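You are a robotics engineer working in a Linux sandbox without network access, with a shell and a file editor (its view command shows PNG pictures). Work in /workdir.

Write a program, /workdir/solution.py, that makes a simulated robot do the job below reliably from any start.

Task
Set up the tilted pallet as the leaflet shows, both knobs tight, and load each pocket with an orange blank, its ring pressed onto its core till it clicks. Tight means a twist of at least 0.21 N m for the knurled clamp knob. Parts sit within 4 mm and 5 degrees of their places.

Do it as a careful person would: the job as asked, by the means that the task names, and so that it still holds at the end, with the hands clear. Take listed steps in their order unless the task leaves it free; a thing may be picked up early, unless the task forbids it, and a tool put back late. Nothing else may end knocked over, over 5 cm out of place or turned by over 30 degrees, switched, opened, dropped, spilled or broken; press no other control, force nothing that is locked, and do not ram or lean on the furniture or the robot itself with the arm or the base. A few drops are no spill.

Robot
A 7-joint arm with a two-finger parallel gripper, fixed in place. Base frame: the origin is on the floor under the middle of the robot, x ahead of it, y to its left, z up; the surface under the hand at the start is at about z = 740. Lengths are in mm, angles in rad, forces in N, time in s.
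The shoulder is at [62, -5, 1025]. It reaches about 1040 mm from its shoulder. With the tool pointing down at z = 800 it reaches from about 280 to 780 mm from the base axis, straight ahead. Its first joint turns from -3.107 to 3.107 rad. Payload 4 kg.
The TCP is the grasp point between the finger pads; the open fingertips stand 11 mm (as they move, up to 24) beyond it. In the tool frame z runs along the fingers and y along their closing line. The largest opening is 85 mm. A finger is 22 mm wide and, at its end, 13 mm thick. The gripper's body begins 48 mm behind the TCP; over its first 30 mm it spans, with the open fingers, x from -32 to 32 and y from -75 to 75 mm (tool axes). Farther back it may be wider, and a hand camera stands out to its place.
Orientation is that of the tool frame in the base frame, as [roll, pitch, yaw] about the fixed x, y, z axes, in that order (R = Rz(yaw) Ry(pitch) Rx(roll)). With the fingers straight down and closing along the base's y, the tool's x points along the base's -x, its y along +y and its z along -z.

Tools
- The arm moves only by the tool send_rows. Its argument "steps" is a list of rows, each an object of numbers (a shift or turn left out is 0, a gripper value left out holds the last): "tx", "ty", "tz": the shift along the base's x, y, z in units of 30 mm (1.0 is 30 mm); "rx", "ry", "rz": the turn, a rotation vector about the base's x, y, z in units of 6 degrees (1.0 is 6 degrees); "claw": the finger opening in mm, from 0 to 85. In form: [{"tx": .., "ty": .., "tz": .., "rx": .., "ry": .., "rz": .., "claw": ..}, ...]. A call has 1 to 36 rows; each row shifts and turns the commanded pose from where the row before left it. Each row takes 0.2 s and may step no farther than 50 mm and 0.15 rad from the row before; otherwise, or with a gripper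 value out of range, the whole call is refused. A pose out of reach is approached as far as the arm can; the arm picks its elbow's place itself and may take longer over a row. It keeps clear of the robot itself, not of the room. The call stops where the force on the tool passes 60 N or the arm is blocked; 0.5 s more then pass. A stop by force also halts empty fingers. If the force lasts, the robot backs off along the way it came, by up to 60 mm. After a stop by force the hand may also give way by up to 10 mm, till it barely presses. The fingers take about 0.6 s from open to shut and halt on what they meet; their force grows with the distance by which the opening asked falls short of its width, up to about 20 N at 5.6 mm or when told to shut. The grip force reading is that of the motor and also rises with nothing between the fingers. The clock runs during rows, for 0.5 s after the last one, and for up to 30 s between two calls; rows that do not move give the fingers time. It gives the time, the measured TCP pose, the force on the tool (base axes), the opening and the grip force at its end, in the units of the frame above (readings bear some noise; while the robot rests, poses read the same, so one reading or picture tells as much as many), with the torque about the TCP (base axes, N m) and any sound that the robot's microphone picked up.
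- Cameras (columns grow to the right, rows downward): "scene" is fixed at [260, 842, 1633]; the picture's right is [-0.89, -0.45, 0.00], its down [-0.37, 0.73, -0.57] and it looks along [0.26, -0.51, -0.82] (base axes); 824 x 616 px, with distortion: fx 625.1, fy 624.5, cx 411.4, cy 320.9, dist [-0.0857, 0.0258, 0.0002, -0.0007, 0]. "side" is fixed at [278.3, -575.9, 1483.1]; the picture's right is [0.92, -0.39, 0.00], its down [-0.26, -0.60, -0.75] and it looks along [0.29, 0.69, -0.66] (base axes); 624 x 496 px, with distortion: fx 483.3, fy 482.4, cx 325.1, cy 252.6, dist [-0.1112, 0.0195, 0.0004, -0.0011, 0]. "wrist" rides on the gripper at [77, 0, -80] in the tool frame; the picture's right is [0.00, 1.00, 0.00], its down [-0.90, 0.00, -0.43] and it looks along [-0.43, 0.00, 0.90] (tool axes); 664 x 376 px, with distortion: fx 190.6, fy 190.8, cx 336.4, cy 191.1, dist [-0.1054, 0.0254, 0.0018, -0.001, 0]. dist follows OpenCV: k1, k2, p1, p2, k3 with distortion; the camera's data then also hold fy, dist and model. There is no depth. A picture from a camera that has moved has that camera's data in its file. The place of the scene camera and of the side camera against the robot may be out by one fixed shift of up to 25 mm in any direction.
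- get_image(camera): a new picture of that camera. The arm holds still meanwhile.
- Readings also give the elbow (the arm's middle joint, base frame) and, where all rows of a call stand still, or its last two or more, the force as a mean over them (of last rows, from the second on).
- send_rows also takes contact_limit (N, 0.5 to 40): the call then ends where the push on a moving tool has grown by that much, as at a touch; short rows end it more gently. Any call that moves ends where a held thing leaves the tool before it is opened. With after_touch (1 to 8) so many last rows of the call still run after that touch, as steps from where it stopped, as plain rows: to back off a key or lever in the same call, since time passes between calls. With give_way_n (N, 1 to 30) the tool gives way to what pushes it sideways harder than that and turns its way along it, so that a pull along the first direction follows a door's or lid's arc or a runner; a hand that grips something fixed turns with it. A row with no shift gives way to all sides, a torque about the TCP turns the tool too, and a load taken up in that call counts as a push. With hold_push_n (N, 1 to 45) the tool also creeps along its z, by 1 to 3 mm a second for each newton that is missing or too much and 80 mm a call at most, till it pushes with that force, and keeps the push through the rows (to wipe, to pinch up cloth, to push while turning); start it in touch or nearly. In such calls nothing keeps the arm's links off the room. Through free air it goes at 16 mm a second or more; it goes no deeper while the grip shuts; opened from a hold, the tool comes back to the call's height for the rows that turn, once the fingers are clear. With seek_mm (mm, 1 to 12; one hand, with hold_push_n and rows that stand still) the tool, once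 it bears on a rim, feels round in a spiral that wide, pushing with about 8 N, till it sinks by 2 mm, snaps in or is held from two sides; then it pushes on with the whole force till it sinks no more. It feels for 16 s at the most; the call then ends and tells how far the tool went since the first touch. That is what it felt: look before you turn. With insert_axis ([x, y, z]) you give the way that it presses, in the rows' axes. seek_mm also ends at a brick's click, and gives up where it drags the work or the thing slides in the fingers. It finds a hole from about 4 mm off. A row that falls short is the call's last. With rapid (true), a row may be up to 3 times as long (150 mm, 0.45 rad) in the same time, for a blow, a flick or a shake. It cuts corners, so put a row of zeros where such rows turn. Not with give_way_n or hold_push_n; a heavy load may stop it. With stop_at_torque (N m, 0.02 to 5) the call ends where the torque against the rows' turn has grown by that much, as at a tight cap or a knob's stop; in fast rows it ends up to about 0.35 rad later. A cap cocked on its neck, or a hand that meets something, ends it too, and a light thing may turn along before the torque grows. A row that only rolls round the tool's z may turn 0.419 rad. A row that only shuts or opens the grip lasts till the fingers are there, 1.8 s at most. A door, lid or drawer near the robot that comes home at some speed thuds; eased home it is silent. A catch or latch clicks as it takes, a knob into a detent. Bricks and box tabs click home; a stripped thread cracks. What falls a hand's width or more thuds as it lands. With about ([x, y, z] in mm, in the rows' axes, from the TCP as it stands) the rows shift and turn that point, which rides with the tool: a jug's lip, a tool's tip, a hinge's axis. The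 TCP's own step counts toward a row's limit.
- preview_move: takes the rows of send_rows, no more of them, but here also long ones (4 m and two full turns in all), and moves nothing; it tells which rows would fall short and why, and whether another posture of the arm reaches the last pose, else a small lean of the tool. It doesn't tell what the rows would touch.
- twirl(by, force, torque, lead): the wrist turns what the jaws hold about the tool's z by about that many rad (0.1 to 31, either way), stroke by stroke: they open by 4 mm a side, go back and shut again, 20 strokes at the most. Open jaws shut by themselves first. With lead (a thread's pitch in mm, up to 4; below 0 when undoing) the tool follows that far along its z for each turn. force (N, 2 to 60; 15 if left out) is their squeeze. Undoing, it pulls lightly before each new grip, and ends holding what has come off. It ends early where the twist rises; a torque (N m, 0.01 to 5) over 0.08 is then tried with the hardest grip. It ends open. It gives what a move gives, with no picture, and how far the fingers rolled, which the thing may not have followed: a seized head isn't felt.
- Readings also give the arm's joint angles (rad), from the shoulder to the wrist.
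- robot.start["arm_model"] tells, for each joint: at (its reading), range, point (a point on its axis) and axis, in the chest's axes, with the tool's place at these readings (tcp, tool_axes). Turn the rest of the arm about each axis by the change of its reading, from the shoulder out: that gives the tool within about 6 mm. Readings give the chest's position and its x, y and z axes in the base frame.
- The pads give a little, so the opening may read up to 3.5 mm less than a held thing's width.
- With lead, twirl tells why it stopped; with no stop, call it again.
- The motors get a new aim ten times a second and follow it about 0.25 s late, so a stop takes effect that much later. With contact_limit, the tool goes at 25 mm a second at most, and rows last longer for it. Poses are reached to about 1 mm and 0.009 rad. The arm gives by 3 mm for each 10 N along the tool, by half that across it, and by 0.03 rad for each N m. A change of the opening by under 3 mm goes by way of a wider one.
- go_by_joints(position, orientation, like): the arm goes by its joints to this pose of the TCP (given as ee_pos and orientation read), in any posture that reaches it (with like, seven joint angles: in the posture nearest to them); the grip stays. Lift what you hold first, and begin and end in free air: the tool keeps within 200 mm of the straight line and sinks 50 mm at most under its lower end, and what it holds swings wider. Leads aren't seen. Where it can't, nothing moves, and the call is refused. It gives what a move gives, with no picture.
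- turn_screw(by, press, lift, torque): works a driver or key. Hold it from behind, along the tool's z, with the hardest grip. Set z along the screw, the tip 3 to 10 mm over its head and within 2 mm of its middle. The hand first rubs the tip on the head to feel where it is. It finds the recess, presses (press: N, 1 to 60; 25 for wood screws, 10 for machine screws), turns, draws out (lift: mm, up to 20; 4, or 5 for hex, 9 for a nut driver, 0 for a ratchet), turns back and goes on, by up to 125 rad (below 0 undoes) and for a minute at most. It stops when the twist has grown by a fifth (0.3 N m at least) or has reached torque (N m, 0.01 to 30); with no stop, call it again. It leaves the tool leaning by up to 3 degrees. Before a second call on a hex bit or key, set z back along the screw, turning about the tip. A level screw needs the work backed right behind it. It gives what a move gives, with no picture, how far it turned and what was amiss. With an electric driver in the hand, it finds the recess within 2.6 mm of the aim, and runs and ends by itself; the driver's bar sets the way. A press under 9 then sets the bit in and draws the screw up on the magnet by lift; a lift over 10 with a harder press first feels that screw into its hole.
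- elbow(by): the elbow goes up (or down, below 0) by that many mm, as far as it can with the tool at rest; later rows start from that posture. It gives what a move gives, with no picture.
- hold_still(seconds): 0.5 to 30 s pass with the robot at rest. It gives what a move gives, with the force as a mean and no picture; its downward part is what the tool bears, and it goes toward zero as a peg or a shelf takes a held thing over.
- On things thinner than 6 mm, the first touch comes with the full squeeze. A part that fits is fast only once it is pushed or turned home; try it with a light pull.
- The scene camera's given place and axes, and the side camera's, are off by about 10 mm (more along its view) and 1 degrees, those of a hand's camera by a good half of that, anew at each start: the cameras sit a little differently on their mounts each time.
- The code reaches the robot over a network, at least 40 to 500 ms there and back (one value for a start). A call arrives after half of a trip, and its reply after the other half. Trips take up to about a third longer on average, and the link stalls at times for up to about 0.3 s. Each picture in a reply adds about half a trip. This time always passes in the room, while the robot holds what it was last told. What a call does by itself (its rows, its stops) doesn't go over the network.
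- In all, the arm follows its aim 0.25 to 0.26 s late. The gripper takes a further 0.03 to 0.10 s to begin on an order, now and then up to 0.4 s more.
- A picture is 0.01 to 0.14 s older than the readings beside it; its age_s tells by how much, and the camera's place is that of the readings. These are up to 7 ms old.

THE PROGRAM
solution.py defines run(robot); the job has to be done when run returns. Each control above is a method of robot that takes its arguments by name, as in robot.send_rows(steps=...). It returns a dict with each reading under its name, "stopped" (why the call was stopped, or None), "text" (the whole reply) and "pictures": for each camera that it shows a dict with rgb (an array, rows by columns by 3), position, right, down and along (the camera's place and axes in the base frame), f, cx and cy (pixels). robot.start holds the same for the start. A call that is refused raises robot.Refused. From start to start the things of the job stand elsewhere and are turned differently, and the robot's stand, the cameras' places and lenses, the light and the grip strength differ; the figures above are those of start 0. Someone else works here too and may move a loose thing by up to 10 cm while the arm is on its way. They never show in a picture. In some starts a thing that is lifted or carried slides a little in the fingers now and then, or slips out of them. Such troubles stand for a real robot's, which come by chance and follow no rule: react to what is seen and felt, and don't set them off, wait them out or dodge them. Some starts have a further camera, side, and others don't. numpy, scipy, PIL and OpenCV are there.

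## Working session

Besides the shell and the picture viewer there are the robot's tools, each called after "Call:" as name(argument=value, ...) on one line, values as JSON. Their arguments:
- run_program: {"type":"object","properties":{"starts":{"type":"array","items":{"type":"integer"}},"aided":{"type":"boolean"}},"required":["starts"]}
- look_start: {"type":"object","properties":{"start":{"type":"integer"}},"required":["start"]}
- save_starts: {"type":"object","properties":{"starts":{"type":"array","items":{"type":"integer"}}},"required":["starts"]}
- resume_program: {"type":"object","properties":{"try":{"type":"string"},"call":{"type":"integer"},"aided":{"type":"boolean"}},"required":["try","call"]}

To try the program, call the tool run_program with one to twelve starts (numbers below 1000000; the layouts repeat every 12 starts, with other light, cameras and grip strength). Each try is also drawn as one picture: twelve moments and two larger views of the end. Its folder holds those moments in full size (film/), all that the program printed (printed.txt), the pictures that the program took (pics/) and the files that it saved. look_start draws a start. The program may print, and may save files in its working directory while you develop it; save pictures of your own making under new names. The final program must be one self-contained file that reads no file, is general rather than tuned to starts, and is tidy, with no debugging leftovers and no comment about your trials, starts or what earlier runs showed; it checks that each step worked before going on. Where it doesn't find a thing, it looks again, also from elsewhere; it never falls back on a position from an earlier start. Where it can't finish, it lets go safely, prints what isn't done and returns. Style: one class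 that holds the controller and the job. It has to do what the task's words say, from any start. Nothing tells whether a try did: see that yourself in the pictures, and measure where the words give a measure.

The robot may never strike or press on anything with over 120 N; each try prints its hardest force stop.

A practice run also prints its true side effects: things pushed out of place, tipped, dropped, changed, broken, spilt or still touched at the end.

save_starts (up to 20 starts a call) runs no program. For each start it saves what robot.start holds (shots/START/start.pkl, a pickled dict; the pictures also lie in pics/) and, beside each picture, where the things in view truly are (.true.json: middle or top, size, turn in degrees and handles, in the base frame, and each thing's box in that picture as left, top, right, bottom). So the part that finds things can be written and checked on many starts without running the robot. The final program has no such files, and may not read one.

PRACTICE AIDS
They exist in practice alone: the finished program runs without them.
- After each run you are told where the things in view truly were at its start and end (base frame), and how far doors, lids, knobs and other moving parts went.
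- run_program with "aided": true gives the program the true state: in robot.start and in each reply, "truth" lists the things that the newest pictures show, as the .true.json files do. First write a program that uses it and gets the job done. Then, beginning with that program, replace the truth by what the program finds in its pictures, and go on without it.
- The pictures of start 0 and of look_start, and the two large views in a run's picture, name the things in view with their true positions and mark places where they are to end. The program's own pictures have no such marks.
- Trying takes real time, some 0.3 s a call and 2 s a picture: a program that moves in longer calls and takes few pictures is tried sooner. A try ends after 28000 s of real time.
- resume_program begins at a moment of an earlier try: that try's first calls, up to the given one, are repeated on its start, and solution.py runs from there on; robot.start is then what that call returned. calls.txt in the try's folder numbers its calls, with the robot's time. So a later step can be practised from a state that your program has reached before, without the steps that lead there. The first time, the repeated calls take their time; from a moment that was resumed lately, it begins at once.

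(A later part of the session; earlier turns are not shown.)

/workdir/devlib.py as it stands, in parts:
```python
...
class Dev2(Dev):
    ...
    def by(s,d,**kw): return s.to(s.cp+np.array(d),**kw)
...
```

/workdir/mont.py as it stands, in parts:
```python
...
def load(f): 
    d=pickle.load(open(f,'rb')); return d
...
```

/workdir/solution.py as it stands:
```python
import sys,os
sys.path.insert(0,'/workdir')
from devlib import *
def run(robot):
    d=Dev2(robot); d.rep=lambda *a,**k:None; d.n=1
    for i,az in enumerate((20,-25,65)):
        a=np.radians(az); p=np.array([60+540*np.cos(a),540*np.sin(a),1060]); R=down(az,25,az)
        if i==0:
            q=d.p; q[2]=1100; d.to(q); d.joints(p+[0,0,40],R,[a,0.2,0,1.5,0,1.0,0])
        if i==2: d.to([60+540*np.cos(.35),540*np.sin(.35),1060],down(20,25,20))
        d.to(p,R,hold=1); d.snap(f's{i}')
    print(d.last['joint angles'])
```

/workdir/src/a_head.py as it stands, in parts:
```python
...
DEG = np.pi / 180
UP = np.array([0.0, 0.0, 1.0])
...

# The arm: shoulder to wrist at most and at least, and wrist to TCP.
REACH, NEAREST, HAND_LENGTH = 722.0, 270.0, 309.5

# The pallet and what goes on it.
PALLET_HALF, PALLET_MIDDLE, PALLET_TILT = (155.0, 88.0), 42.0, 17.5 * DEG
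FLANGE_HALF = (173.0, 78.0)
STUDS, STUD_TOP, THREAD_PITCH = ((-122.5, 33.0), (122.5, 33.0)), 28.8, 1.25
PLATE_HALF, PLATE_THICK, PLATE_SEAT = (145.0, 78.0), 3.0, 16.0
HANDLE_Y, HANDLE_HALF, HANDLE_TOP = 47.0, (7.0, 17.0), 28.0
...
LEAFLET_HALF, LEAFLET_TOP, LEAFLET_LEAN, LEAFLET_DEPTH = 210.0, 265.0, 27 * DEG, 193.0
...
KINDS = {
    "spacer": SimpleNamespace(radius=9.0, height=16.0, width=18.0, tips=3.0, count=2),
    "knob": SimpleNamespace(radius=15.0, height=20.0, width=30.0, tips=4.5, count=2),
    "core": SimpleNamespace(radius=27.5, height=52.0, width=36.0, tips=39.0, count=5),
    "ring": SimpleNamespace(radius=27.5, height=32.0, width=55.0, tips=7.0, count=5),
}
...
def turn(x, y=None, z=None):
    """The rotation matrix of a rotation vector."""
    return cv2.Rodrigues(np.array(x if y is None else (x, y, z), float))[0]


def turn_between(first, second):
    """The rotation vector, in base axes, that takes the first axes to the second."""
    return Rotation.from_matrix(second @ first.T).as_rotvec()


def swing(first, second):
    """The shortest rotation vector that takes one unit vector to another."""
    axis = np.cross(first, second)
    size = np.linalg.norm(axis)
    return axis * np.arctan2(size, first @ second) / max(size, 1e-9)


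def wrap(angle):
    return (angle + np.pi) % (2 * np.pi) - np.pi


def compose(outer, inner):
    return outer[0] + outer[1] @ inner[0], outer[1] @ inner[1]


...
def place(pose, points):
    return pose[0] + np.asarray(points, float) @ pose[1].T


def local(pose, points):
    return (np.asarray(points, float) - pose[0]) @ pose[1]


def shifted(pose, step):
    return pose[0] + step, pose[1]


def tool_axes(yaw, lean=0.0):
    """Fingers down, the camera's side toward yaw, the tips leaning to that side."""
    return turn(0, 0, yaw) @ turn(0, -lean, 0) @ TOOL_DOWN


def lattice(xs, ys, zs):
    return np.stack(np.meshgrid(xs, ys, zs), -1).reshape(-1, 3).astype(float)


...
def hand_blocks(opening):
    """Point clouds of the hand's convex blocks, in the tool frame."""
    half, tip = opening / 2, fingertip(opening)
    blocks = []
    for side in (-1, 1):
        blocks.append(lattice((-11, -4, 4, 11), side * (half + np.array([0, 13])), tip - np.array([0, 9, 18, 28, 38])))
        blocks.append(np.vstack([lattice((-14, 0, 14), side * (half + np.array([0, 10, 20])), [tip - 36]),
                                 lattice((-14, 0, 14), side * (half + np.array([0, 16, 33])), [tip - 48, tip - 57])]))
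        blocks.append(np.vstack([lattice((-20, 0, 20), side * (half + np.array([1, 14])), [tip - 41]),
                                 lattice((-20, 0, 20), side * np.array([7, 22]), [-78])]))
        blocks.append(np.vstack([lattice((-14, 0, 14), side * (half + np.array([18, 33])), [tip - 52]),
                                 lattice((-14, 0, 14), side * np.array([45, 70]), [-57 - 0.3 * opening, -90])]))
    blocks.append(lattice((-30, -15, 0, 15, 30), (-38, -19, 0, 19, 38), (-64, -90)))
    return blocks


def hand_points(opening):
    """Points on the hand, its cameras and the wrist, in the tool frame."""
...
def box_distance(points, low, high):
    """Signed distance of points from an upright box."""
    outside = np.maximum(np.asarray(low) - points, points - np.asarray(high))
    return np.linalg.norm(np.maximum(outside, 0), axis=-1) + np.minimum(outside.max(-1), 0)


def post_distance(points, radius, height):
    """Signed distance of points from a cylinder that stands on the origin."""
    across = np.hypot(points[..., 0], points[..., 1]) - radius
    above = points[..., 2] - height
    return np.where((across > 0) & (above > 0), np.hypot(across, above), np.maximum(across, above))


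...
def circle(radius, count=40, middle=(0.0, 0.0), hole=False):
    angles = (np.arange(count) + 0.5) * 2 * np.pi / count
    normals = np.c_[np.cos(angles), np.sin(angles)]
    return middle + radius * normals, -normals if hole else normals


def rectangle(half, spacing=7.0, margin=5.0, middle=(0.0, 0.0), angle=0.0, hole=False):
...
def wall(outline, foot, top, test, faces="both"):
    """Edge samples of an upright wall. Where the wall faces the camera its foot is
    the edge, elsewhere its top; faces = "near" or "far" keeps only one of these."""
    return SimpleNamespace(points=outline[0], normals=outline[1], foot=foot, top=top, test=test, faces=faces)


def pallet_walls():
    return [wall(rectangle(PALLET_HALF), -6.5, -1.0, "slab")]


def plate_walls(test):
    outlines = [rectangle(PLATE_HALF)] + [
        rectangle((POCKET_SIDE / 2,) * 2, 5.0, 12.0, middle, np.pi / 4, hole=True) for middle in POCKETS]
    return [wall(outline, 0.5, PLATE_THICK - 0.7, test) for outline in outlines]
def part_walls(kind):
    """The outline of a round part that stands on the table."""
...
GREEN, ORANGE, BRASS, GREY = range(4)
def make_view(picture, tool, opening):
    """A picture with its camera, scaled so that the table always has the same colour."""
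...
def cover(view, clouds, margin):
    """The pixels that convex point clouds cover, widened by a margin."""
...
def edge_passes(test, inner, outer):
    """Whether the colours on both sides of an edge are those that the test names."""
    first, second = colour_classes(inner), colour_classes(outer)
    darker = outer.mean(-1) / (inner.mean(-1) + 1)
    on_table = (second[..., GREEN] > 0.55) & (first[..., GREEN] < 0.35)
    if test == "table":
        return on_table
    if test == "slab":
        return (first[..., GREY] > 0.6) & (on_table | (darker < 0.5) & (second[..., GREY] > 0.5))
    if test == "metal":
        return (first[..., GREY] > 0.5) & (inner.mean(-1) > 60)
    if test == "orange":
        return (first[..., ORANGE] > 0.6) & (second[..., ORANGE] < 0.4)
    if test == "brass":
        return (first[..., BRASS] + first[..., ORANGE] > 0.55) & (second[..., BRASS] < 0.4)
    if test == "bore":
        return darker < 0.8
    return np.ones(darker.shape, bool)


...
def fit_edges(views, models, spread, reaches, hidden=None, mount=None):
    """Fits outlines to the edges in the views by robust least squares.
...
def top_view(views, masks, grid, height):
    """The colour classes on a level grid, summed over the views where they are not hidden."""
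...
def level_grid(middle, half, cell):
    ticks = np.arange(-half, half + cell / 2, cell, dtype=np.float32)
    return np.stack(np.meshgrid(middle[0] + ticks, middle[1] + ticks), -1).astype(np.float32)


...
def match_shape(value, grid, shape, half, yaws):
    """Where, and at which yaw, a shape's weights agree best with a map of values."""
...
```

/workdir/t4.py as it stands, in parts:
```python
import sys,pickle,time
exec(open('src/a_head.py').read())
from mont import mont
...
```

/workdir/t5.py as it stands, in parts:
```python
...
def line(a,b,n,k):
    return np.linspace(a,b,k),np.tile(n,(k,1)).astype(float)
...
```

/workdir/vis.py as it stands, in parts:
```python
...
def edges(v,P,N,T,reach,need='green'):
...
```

```bash
cd /workdir && python3 - <<'EOF'
s=open('src/a_head.py').read()
s=s.replace('''# The arm: shoulder to wrist at most and at least, and wrist to TCP.
REACH, NEAREST, HAND_LENGTH = 722.0, 270.0, 309.5
''','''# The arm: its links, shoulder to wrist at most, the wrist's bend and roll at most.
UPPER_ARM, FOREARM, HAND_LENGTH = 421.0, 315.0, 309.5
REACH, WRIST_BEND, WRIST_ROLL = 722.0, 1.98, 150 * DEG
TABLE_HEIGHT = 740.0
''')
s=s.replace('''FLANGE_HALF = (173.0, 78.0)
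''','''FLANGE_HALF, RAIL_Y, RAIL_TOP = (173.0, 78.0), -72.0, 14.0
''')
s=s.replace('''def pallet_walls():
    return [wall(rectangle(PALLET_HALF), -6.5, -1.0, "slab")]
''','''def pallet_walls():
    points, normals = rectangle(PALLET_HALF)
    low = normals[:, 1] < -0.5
    rail = np.linspace((-140, RAIL_Y), (140, RAIL_Y), 36), np.tile((0.0, 1.0), (36, 1))
    return [wall((points[~low], normals[~low]), -6.5, -1.0, "slab"),
            wall((points[low], normals[low]), -6.5, -1.0, "slab", "near"), wall(rail, 0.0, RAIL_TOP, "dark")]
''')
s=s.replace('''    if test == "bore":
''','''    if test == "dark":
        return (darker > 1.5) & (first[..., GREY] > 0.5)
    if test == "bore":
''')
s=s.replace('''                                 lattice((-14, 0, 14), side * np.array([45, 70]), [-57 - 0.3 * opening, -90])]))''','''                                 lattice((-16, 0, 16), side * np.array([45, 72]), [-54, -90])]))''')
s=s.replace('''def tool_axes(''','''def backed(pose, distance):
    """A tool pose drawn back along the fingers."""
    return shifted(pose, -distance * pose[1][:, 2])


def upright(xy, height, yaw=0.0):
    return np.array([xy[0], xy[1], height], float), turn(0, 0, yaw)


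def yaw_of(pose):
    return np.arctan2(pose[1][1, 0], pose[1][0, 0])


def tool_axes(''')
open('src/a_head.py','w').write(s)
EOF
cat > src/b_arm.py <<'EOF'


class PalletLoader:
    """The arm's controller, its picture of the table, and the job."""

    def __init__(self, robot):
        self.robot, self.reply = robot, robot.start
        self.aim = self.tool
        first_joint = np.array(robot.start["arm_model"]["point"][0]) * [1, 1, 0]
        self.shoulder = robot.start["chest position"] + first_joint @ np.array(robot.start["chest axes"])
        self.table, self.table_edge = TABLE_HEIGHT, None
        self.mount = self.pallet = self.leaflet = self.plate = self.held = None
        self.plate_seated = False
        self.loose, self.seated = [], {}
        self.heard = ""

    # ------------------------------------------------------------ the arm

    @property
    def tool(self):
        return np.array(self.reply["ee_pos"], float), Rotation.from_euler("xyz", self.reply["orientation"]).as_matrix()

    @property
    def opening(self):
        return float(np.clip(self.reply["grip_width"], 0, 85))

    def call(self, control, **arguments):
        """Runs one of the robot's controls. True if nothing stopped it."""
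        self.reply = getattr(self.robot, control)(**arguments)
        self.heard += "".join(line for line in self.reply["text"].splitlines() if line.startswith("heard"))
        return not self.reply["stopped"]

    def send(self, path, claw=None, stride=45.0, rest=0, **options):
        """Moves through the poses of a path, then rests for some rows. True if nothing stopped it."""
        rows, last = [], self.aim
        for pose in path:
            shift, spin = pose[0] - last[0], turn_between(last[1], pose[1])
            count = int(max(np.linalg.norm(shift) / stride, np.linalg.norm(spin) / 0.14)) + 1
            step = np.r_[shift / 30, spin / (6 * DEG)] / count
            rows += [dict(zip(("tx", "ty", "tz", "rx", "ry", "rz"), step.tolist()))] * count
            last = pose
        rows += [{"tx": 0.0}] * rest
        if claw is not None:
            rows[0] = dict(rows[0], claw=float(np.clip(claw, 0, 85)))
        for first in range(0, len(rows), 36):
            if not self.call("send_rows", steps=rows[first:first + 36], **options):
                self.aim = self.tool
                return False
        self.aim = self.tool if "hold_push_n" in options else last
        return True

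    def grip(self, opening):
        self.send([], claw=opening, rest=1)

    def settle(self, pose, within=0.6, **options):
        """Goes to a pose and takes out what the arm misses it by."""
        arrived = self.send([pose], **options)
        for _ in range(5):
            miss, twist = self.tool[0] - pose[0], turn_between(pose[1], self.tool[1])
            if not arrived or np.linalg.norm(miss) < within and np.linalg.norm(twist) < within / 80:
                break
            self.aim = pose[0] + 0.8 * miss, turn(0.8 * twist) @ pose[1]
            arrived = self.send([pose])
        return arrived

    def bearing(self, pose):
        """A tool pose as the shoulder sees it: azimuth, radius, height, roll and two leans."""
        out = pose[0] - self.shoulder
        azimuth = np.arctan2(out[1], out[0])
        lean = swing(-UP, pose[1][:, 2])
        roll = wrap(yaw_of((None, turn(-lean) @ pose[1])) - azimuth)
        return np.r_[azimuth, np.hypot(out[0], out[1]), out[2], roll, (lean @ turn(0, 0, azimuth))[:2]]

    def pose_at(self, bearing):
        azimuth, radius, height, roll, lean_x, lean_y = bearing
        around = turn(0, 0, azimuth)
        return self.shoulder + around @ [radius, 0, height], around @ turn(lean_x, lean_y, 0) @ tool_axes(roll)

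    def spare_reach(self, pose):
        """By how many mm a tool pose lies within the arm's reach, with the elbow up."""
        wrist = backed(pose, HAND_LENGTH)[0] - self.shoulder
        distance = np.linalg.norm(wrist)
        along = wrist / distance
        above = UP - along * along[2]
        ahead = min((UPPER_ARM ** 2 - FOREARM ** 2 + distance ** 2) / (2 * distance), UPPER_ARM)
        forearm = wrist - ahead * along - np.sqrt(UPPER_ARM ** 2 - ahead ** 2) * above / np.linalg.norm(above)
        bend = np.arccos(forearm @ pose[1][:, 2] / np.linalg.norm(forearm))
        return min(REACH - distance, 200 * (WRIST_BEND - bend))

    def reaches(self, pose):
        return self.spare_reach(pose) >= 0 and abs(self.bearing(pose)[3]) <= WRIST_ROLL

    def take_posture(self, pose):
        """Goes by the joints to a pose in free air, with the elbow up and the wrist unwound."""
        bearing = self.bearing(pose)
        self.call("go_by_joints", position=pose[0].tolist(),
                  orientation=Rotation.from_matrix(pose[1]).as_euler("xyz").tolist(),
                  like=[float(bearing[0]), 0.2, 0.0, 1.5, 0.0, 1.0, 0.0])
        self.aim = self.tool

    def make_room(self, bearing, cloud):
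        """Draws a waypoint in or raises it till it is in reach and well clear of everything."""
        for _ in range(60):
            pose = self.pose_at(bearing)
            points = place(pose, cloud)
            if bearing[1] > 380 and (self.spare_reach(pose) < 0 or self.leaflet_gap(points) < 20):
                bearing[1] -= 8
            elif points[:, 2].min() < self.table + 62 or self.gap(points) < 20:
                bearing[2] += 8
            else:
                break

    def travel(self, goal, claw=None):
        """Goes round the shoulder to a pose in free air, over whatever lies on the way."""
        cloud = hand_points(self.opening)
        if claw is not None:
            cloud = np.vstack([cloud, hand_points(claw)])
        if self.held:
            cloud = np.vstack([cloud, place(self.held.pose, body_points(self.held.kind))])
        first, last = self.bearing(self.aim), self.bearing(goal)
        count = int(np.linalg.norm((last - first) * [first[1], 1, 1, 300, 300, 300]) / 40) + 2
        steps = np.linspace(first, last, count)
        for step in steps:
            self.make_room(step, cloud)
        heights = np.max([steps[:, 2], np.r_[steps[1:, 2], -1e3], np.r_[-1e3, steps[:-1, 2]]], 0)
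        steps[:, 2] = np.minimum(np.maximum.accumulate(heights), np.maximum.accumulate(heights[::-1])[::-1])
        for step in steps:
            self.make_room(step, cloud)
        return self.send([self.pose_at(step) for step in steps] + [goal], claw, rest=1)
EOF
cat > src/c_look.py <<'EOF'

    # ------------------------------------------------------------ what is where

    def leaflet_gap(self, points):
        """The least distance of points from the leaflet, a prism behind its foot line."""
        if self.leaflet is None:
            return np.inf
        inside = local(self.leaflet, points)
        face = inside[:, 2] * np.sin(LEAFLET_LEAN) - inside[:, 1] * np.cos(LEAFLET_LEAN)
        box = box_distance(inside, (-LEAFLET_HALF, 0, 0), (LEAFLET_HALF, LEAFLET_DEPTH, LEAFLET_TOP))
        return np.maximum(face, box).min()

    def gap(self, points, without=None):
        """The least distance of points from the things on the table and on the pallet."""
        gaps = [self.leaflet_gap(points)]
        if self.pallet is not None:
            inside = local(self.pallet, points)
            level = local(upright(self.pallet[0], self.table, yaw_of(self.pallet)), points)
            gaps += [box_distance(inside, (-PALLET_HALF[0], -PALLET_HALF[1], -99), (*PALLET_HALF, 0)).min(),
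                     box_distance(inside, (-PALLET_HALF[0], -PALLET_HALF[1], 0), (PALLET_HALF[0], RAIL_Y, RAIL_TOP)).min(),
                     box_distance(level, (-FLANGE_HALF[0], -FLANGE_HALF[1], 0), (*FLANGE_HALF, 8)).min()]
        if self.plate is not None and without != "plate":
            inside = local(self.plate, points)
            gaps += [box_distance(inside, (-PLATE_HALF[0], -PLATE_HALF[1], 0), (*PLATE_HALF, PLATE_THICK)).min(),
                     box_distance(inside - (0, HANDLE_Y, 0), (-HANDLE_HALF[0], -HANDLE_HALF[1], 0),
                                  (*HANDLE_HALF, HANDLE_TOP)).min()]
        low, high = points.min(0) - 110, points.max(0) + 110
        for part in self.loose + list(self.seated.values()):
            if part is not without and (low < part.pose[0]).all() and (part.pose[0] < high).all():
                size = KINDS[part.kind]
                gaps.append(post_distance(local(part.pose, points), size.radius, size.height).min())
        return min(gaps)

    def look(self):
        """A picture from the wrist, with the hand marked as hidden."""
        view = make_view(self.robot.get_image(camera="wrist")["pictures"]["wrist"], self.tool, self.opening)
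        return self.aim_camera(view)

    def aim_camera(self, view):
        blocks = hand_blocks(view.opening)
        if self.mount is None:
            blocks = [block + step for block in blocks for step in ((8, 0, 6), (4, 7, 0), (4, -7, 0), (-6, 0, 0))]
        else:
            view.camera = compose(view.given, self.mount)
        view.hand = cover(view, [place(view.tool, block) for block in blocks], 3)
        return view

    def overview(self, azimuth, radius=540.0, height=320.0):
        """The tool pose from which the camera looks straight down from high up."""
        return self.pose_at((azimuth, radius, self.table + height - self.shoulder[2], 0, 0, -25 * DEG))

    def look_round(self, azimuths, radius=540.0, height=320.0):
        views = []
        for azimuth in sorted(azimuths, key=lambda a: abs(a - self.bearing(self.aim)[0])):
            self.travel(self.overview(azimuth, radius, height), claw=85)
            views.append(self.look())
        return views

    def find_table(self, views):
        grid = level_grid(self.shoulder + (300, 100, 0), 900, 6.0)
        green = top_view(views, [view.hand for view in views], grid, self.table)[..., GREEN] > 0.6
        green = cv2.morphologyEx(green.astype(np.uint8), cv2.MORPH_OPEN, np.ones((5, 5)))
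        _, labels, stats, _ = cv2.connectedComponentsWithStats(cv2.dilate(green, np.ones((9, 9))))
        if len(stats) < 2:
            raise RuntimeError("the table isn't in sight")
        self.table_edge = cv2.convexHull(grid[(labels == 1 + stats[1:, 4].argmax()) & (green > 0)])[:, 0]

    def on_table(self, points, margin):
        """Which points lie inside the table's edge by a margin."""
        sides = np.roll(self.table_edge, -1, 0) - self.table_edge
        inward = sides[:, ::-1] * [-1, 1] / np.linalg.norm(sides, axis=1, keepdims=True)
        return (points[..., :2] @ inward.T.astype(np.float32) > (self.table_edge * inward).sum(1) + margin).all(-1)

    def fit_pallet(self, views, reaches, spread, parts=()):
        """Fits the pallet, the camera's seat on the hand and, with parts, the table's height."""
        pallet, mount, table = self.pallet, self.mount or (np.zeros(3), np.eye(3)), self.table
        models = [(lambda v: (pallet[0] + v[6:9], turn(0, 0, v[9]) @ pallet[1] @ turn(v[10], 0, 0)), pallet_walls())]
        for k, part in enumerate(parts):
            models.append((lambda v, k=k, at=part.pose[0]: upright(at[:2] + v[12 + 2 * k:14 + 2 * k], table + v[11]),
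                           part_walls(part.kind)))
        moved = lambda v: (mount[0] + v[:3], mount[1] @ turn(v[3:6]))
        spread = spread * np.r_[[6.0] * 3, [0.008] * 3, [8.0] * 3, 0.06, 0.03, 4.0, [4.0] * 2 * len(parts)]
        fit = fit_edges(views, models, spread, reaches, mount=moved)
        self.pallet, self.mount, self.table = fit.pose, moved(fit.values), table + fit.values[11]
        for view in views:
            self.aim_camera(view)
        return fit

    def find_pallet(self, views):
        """Takes the grey rectangles on the table in turn till one has the pallet's edges."""
        grid = level_grid(self.shoulder + (300, 100, 0), 800, 6.0)
        classes = top_view(views, [view.hand for view in views], grid, self.table + PALLET_MIDDLE)
        grey = (2 * classes[..., GREY] - classes.sum(-1)) * self.on_table(grid, 0)
        for _ in range(3):
            _, middle, yaw = match_shape(grey, grid, pallet_shape, 240, np.arange(0, 180, 4) * DEG)
            away = (middle - self.shoulder[:2]) @ [-np.sin(yaw), np.cos(yaw)] > 0
            for flip in (np.pi * (not away), np.pi * away):
                self.pallet = compose(upright(middle, self.table + PALLET_MIDDLE, yaw + flip),
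                                      (np.zeros(3), turn(PALLET_TILT, 0, 0)))
                if self.fit_pallet(views, (10, 7, 5, 3, 2), 1.0).share > 0.5:
                    return True
                self.mount = self.pallet = None
            grey[np.linalg.norm(grid - middle, axis=-1) < 120] = 0
        return False

    def view_pallet(self, x, y, height, yaw, lean):
        """A picture with the TCP over a point of the pallet; yaw counts from the slope's way up."""
        pose = (place(self.pallet, (x, y, 0)) + height * UP, tool_axes(yaw_of(self.pallet) + np.pi / 2 + yaw, lean))
        bearing = self.bearing(pose)
        self.make_room(bearing, hand_points(85))
        self.travel(self.pose_at(bearing), claw=85)
        return self.look()

    def calibrate(self):
        """Finds the pallet, then learns from views all round it how the camera sits on the hand."""
        self.send([shifted(self.aim, max(self.table + 360 - self.aim[0][2], 0) * UP)], claw=85)
        self.take_posture(self.overview(20 * DEG, height=360))
        views = []
        for azimuths, radius in (((20, -25, 65), 540), ((0, 45, 90, -50), 480)):
            views += self.look_round(np.array(azimuths) * DEG, radius)
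            self.find_table(views)
            if self.find_pallet(views):
                break
        else:
            raise RuntimeError("the pallet wasn't found")
        for station in PALLET_VIEWS:
            views.append(self.view_pallet(*station))
        return views
EOF
cat >> src/a_head.py <<'EOF'


def body_points(kind):
    """Points on a part or on the plate, in its own frame."""
    if kind == "plate":
        return lattice(np.linspace(-1, 1, 19) * PLATE_HALF[0], np.linspace(-1, 1, 11) * PLATE_HALF[1], [0])
    size = KINDS[kind]
    return np.vstack([np.c_[circle(size.radius, 12)[0], np.full(12, z)] for z in (0, size.height)])


PALLET_VIEWS = ((0, -10, 95, 85 * DEG, -10 * DEG), (-20, -10, 115, 80 * DEG, 25 * DEG), (0, -30, 95, 0, 25 * DEG),
                (20, -10, 115, -80 * DEG, 25 * DEG), (0, -10, 95, -85 * DEG, -10 * DEG))
EOF
cat > dev_tail.py <<'EOF'


import pickle as _pk, time as _tm, traceback as _tb
class _Spy:
    def __init__(s, robot):
        s._r=robot; s.start=robot.start; s.Refused=robot.Refused; s.log=[('start',{},{k:v for k,v in robot.start.items() if k!='pictures'},0)]
    def __getattr__(s,name):
        f=getattr(s._r,name)
        def g(**kw):
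            t=_tm.time(); r=f(**kw); s.log.append((name,kw,r,_tm.time()-t)); return r
        return g
_run=run
def run(robot):
    spy=_Spy(robot); t=_tm.time()
    try: _run(spy)
    except Exception: print(_tb.format_exc())
    _pk.dump(spy.log,open('log.pkl','wb'))
    print('calls',len(spy.log),'real %.0f'%(_tm.time()-t),'in calls %.0f'%sum(l[3] for l in spy.log))
EOF
cat > src/e_job.py <<'EOF'


def run(robot):
    job = PalletLoader(robot)
    views = job.calibrate()
    job.look_round([-25*DEG], 600, 260)
    job.look_round([65*DEG], 600, 260)
    print(job.pallet[0].round(1), yaw_of(job.pallet)/DEG)
EOF
cat > build.sh <<'EOF'
#!/bin/bash
cd /workdir
cat src/[a-e]_*.py > prog.py
if [ "$1" = final ]; then cp prog.py solution.py; else cat prog.py dev_tail.py > solution.py; fi
python3 -c "import ast;ast.parse(open('solution.py').read())"
EOF
chmod +x build.sh; ./build.sh
cat > t6.py <<'EOF'
import pickle,time
from prog import *
np.set_printoptions(precision=3,suppress=True,linewidth=150)
class R: start=pickle.load(open('shots/0/start.pkl','rb'))
for s in range(12,18):
    j=PalletLoader(R); V=[]; t=time.time()
    for i in range(3):
        d=pickle.load(open(f'runs/008_start{s}/s{i}.pkl','rb')); j.reply=d['last']
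        V.append(j.aim_camera(make_view(d['pic'],j.tool,j.opening)))
    j.find_table(V); ok=j.find_pallet(V)
    if ok:
        f=j.fit_pallet(V,(2,),1.0)
        print(s,j.pallet[0],yaw_of(j.pallet)/DEG,np.arcsin(j.pallet[1][2,1])/DEG,j.mount[0],f.share,f.count,time.time()-t)
    else: print(s,'no')
EOF
python3 t6.py
```

```text
12 [649.816 200.829 780.895] -89.90092621501911 17.227439820384586 [ 0.021  7.72  -1.152] 0.9401197604790419 314 0.5743756294250488
13 [387.644 388.971 782.708] -45.00150590708758 17.025348913023926 [4.697 0.316 0.411] 0.9744897959183674 191 0.5454413890838623
14 [545.55  205.563 781.267] -89.25893255766813 17.24365650295109 [-1.295  5.092 -0.109] 0.946058091286307 228 0.5362558364868164
15 [461.313 388.212 773.314] -45.17127078226721 17.26220754059267 [ 2.295  5.346 -4.726] 0.8938053097345132 202 0.5659129619598389
16 [388.987 458.022 780.371] -45.159774469184114 17.359723758918317 [ 4.307  6.587 -0.828] 0.9206349206349206 174 0.5620148181915283
17 [322.454 454.651 779.193] -45.50717985936409 16.991699728561468 [ 5.829  2.244 -1.523] 0.9763313609467456 165 0.5500578880310059
```

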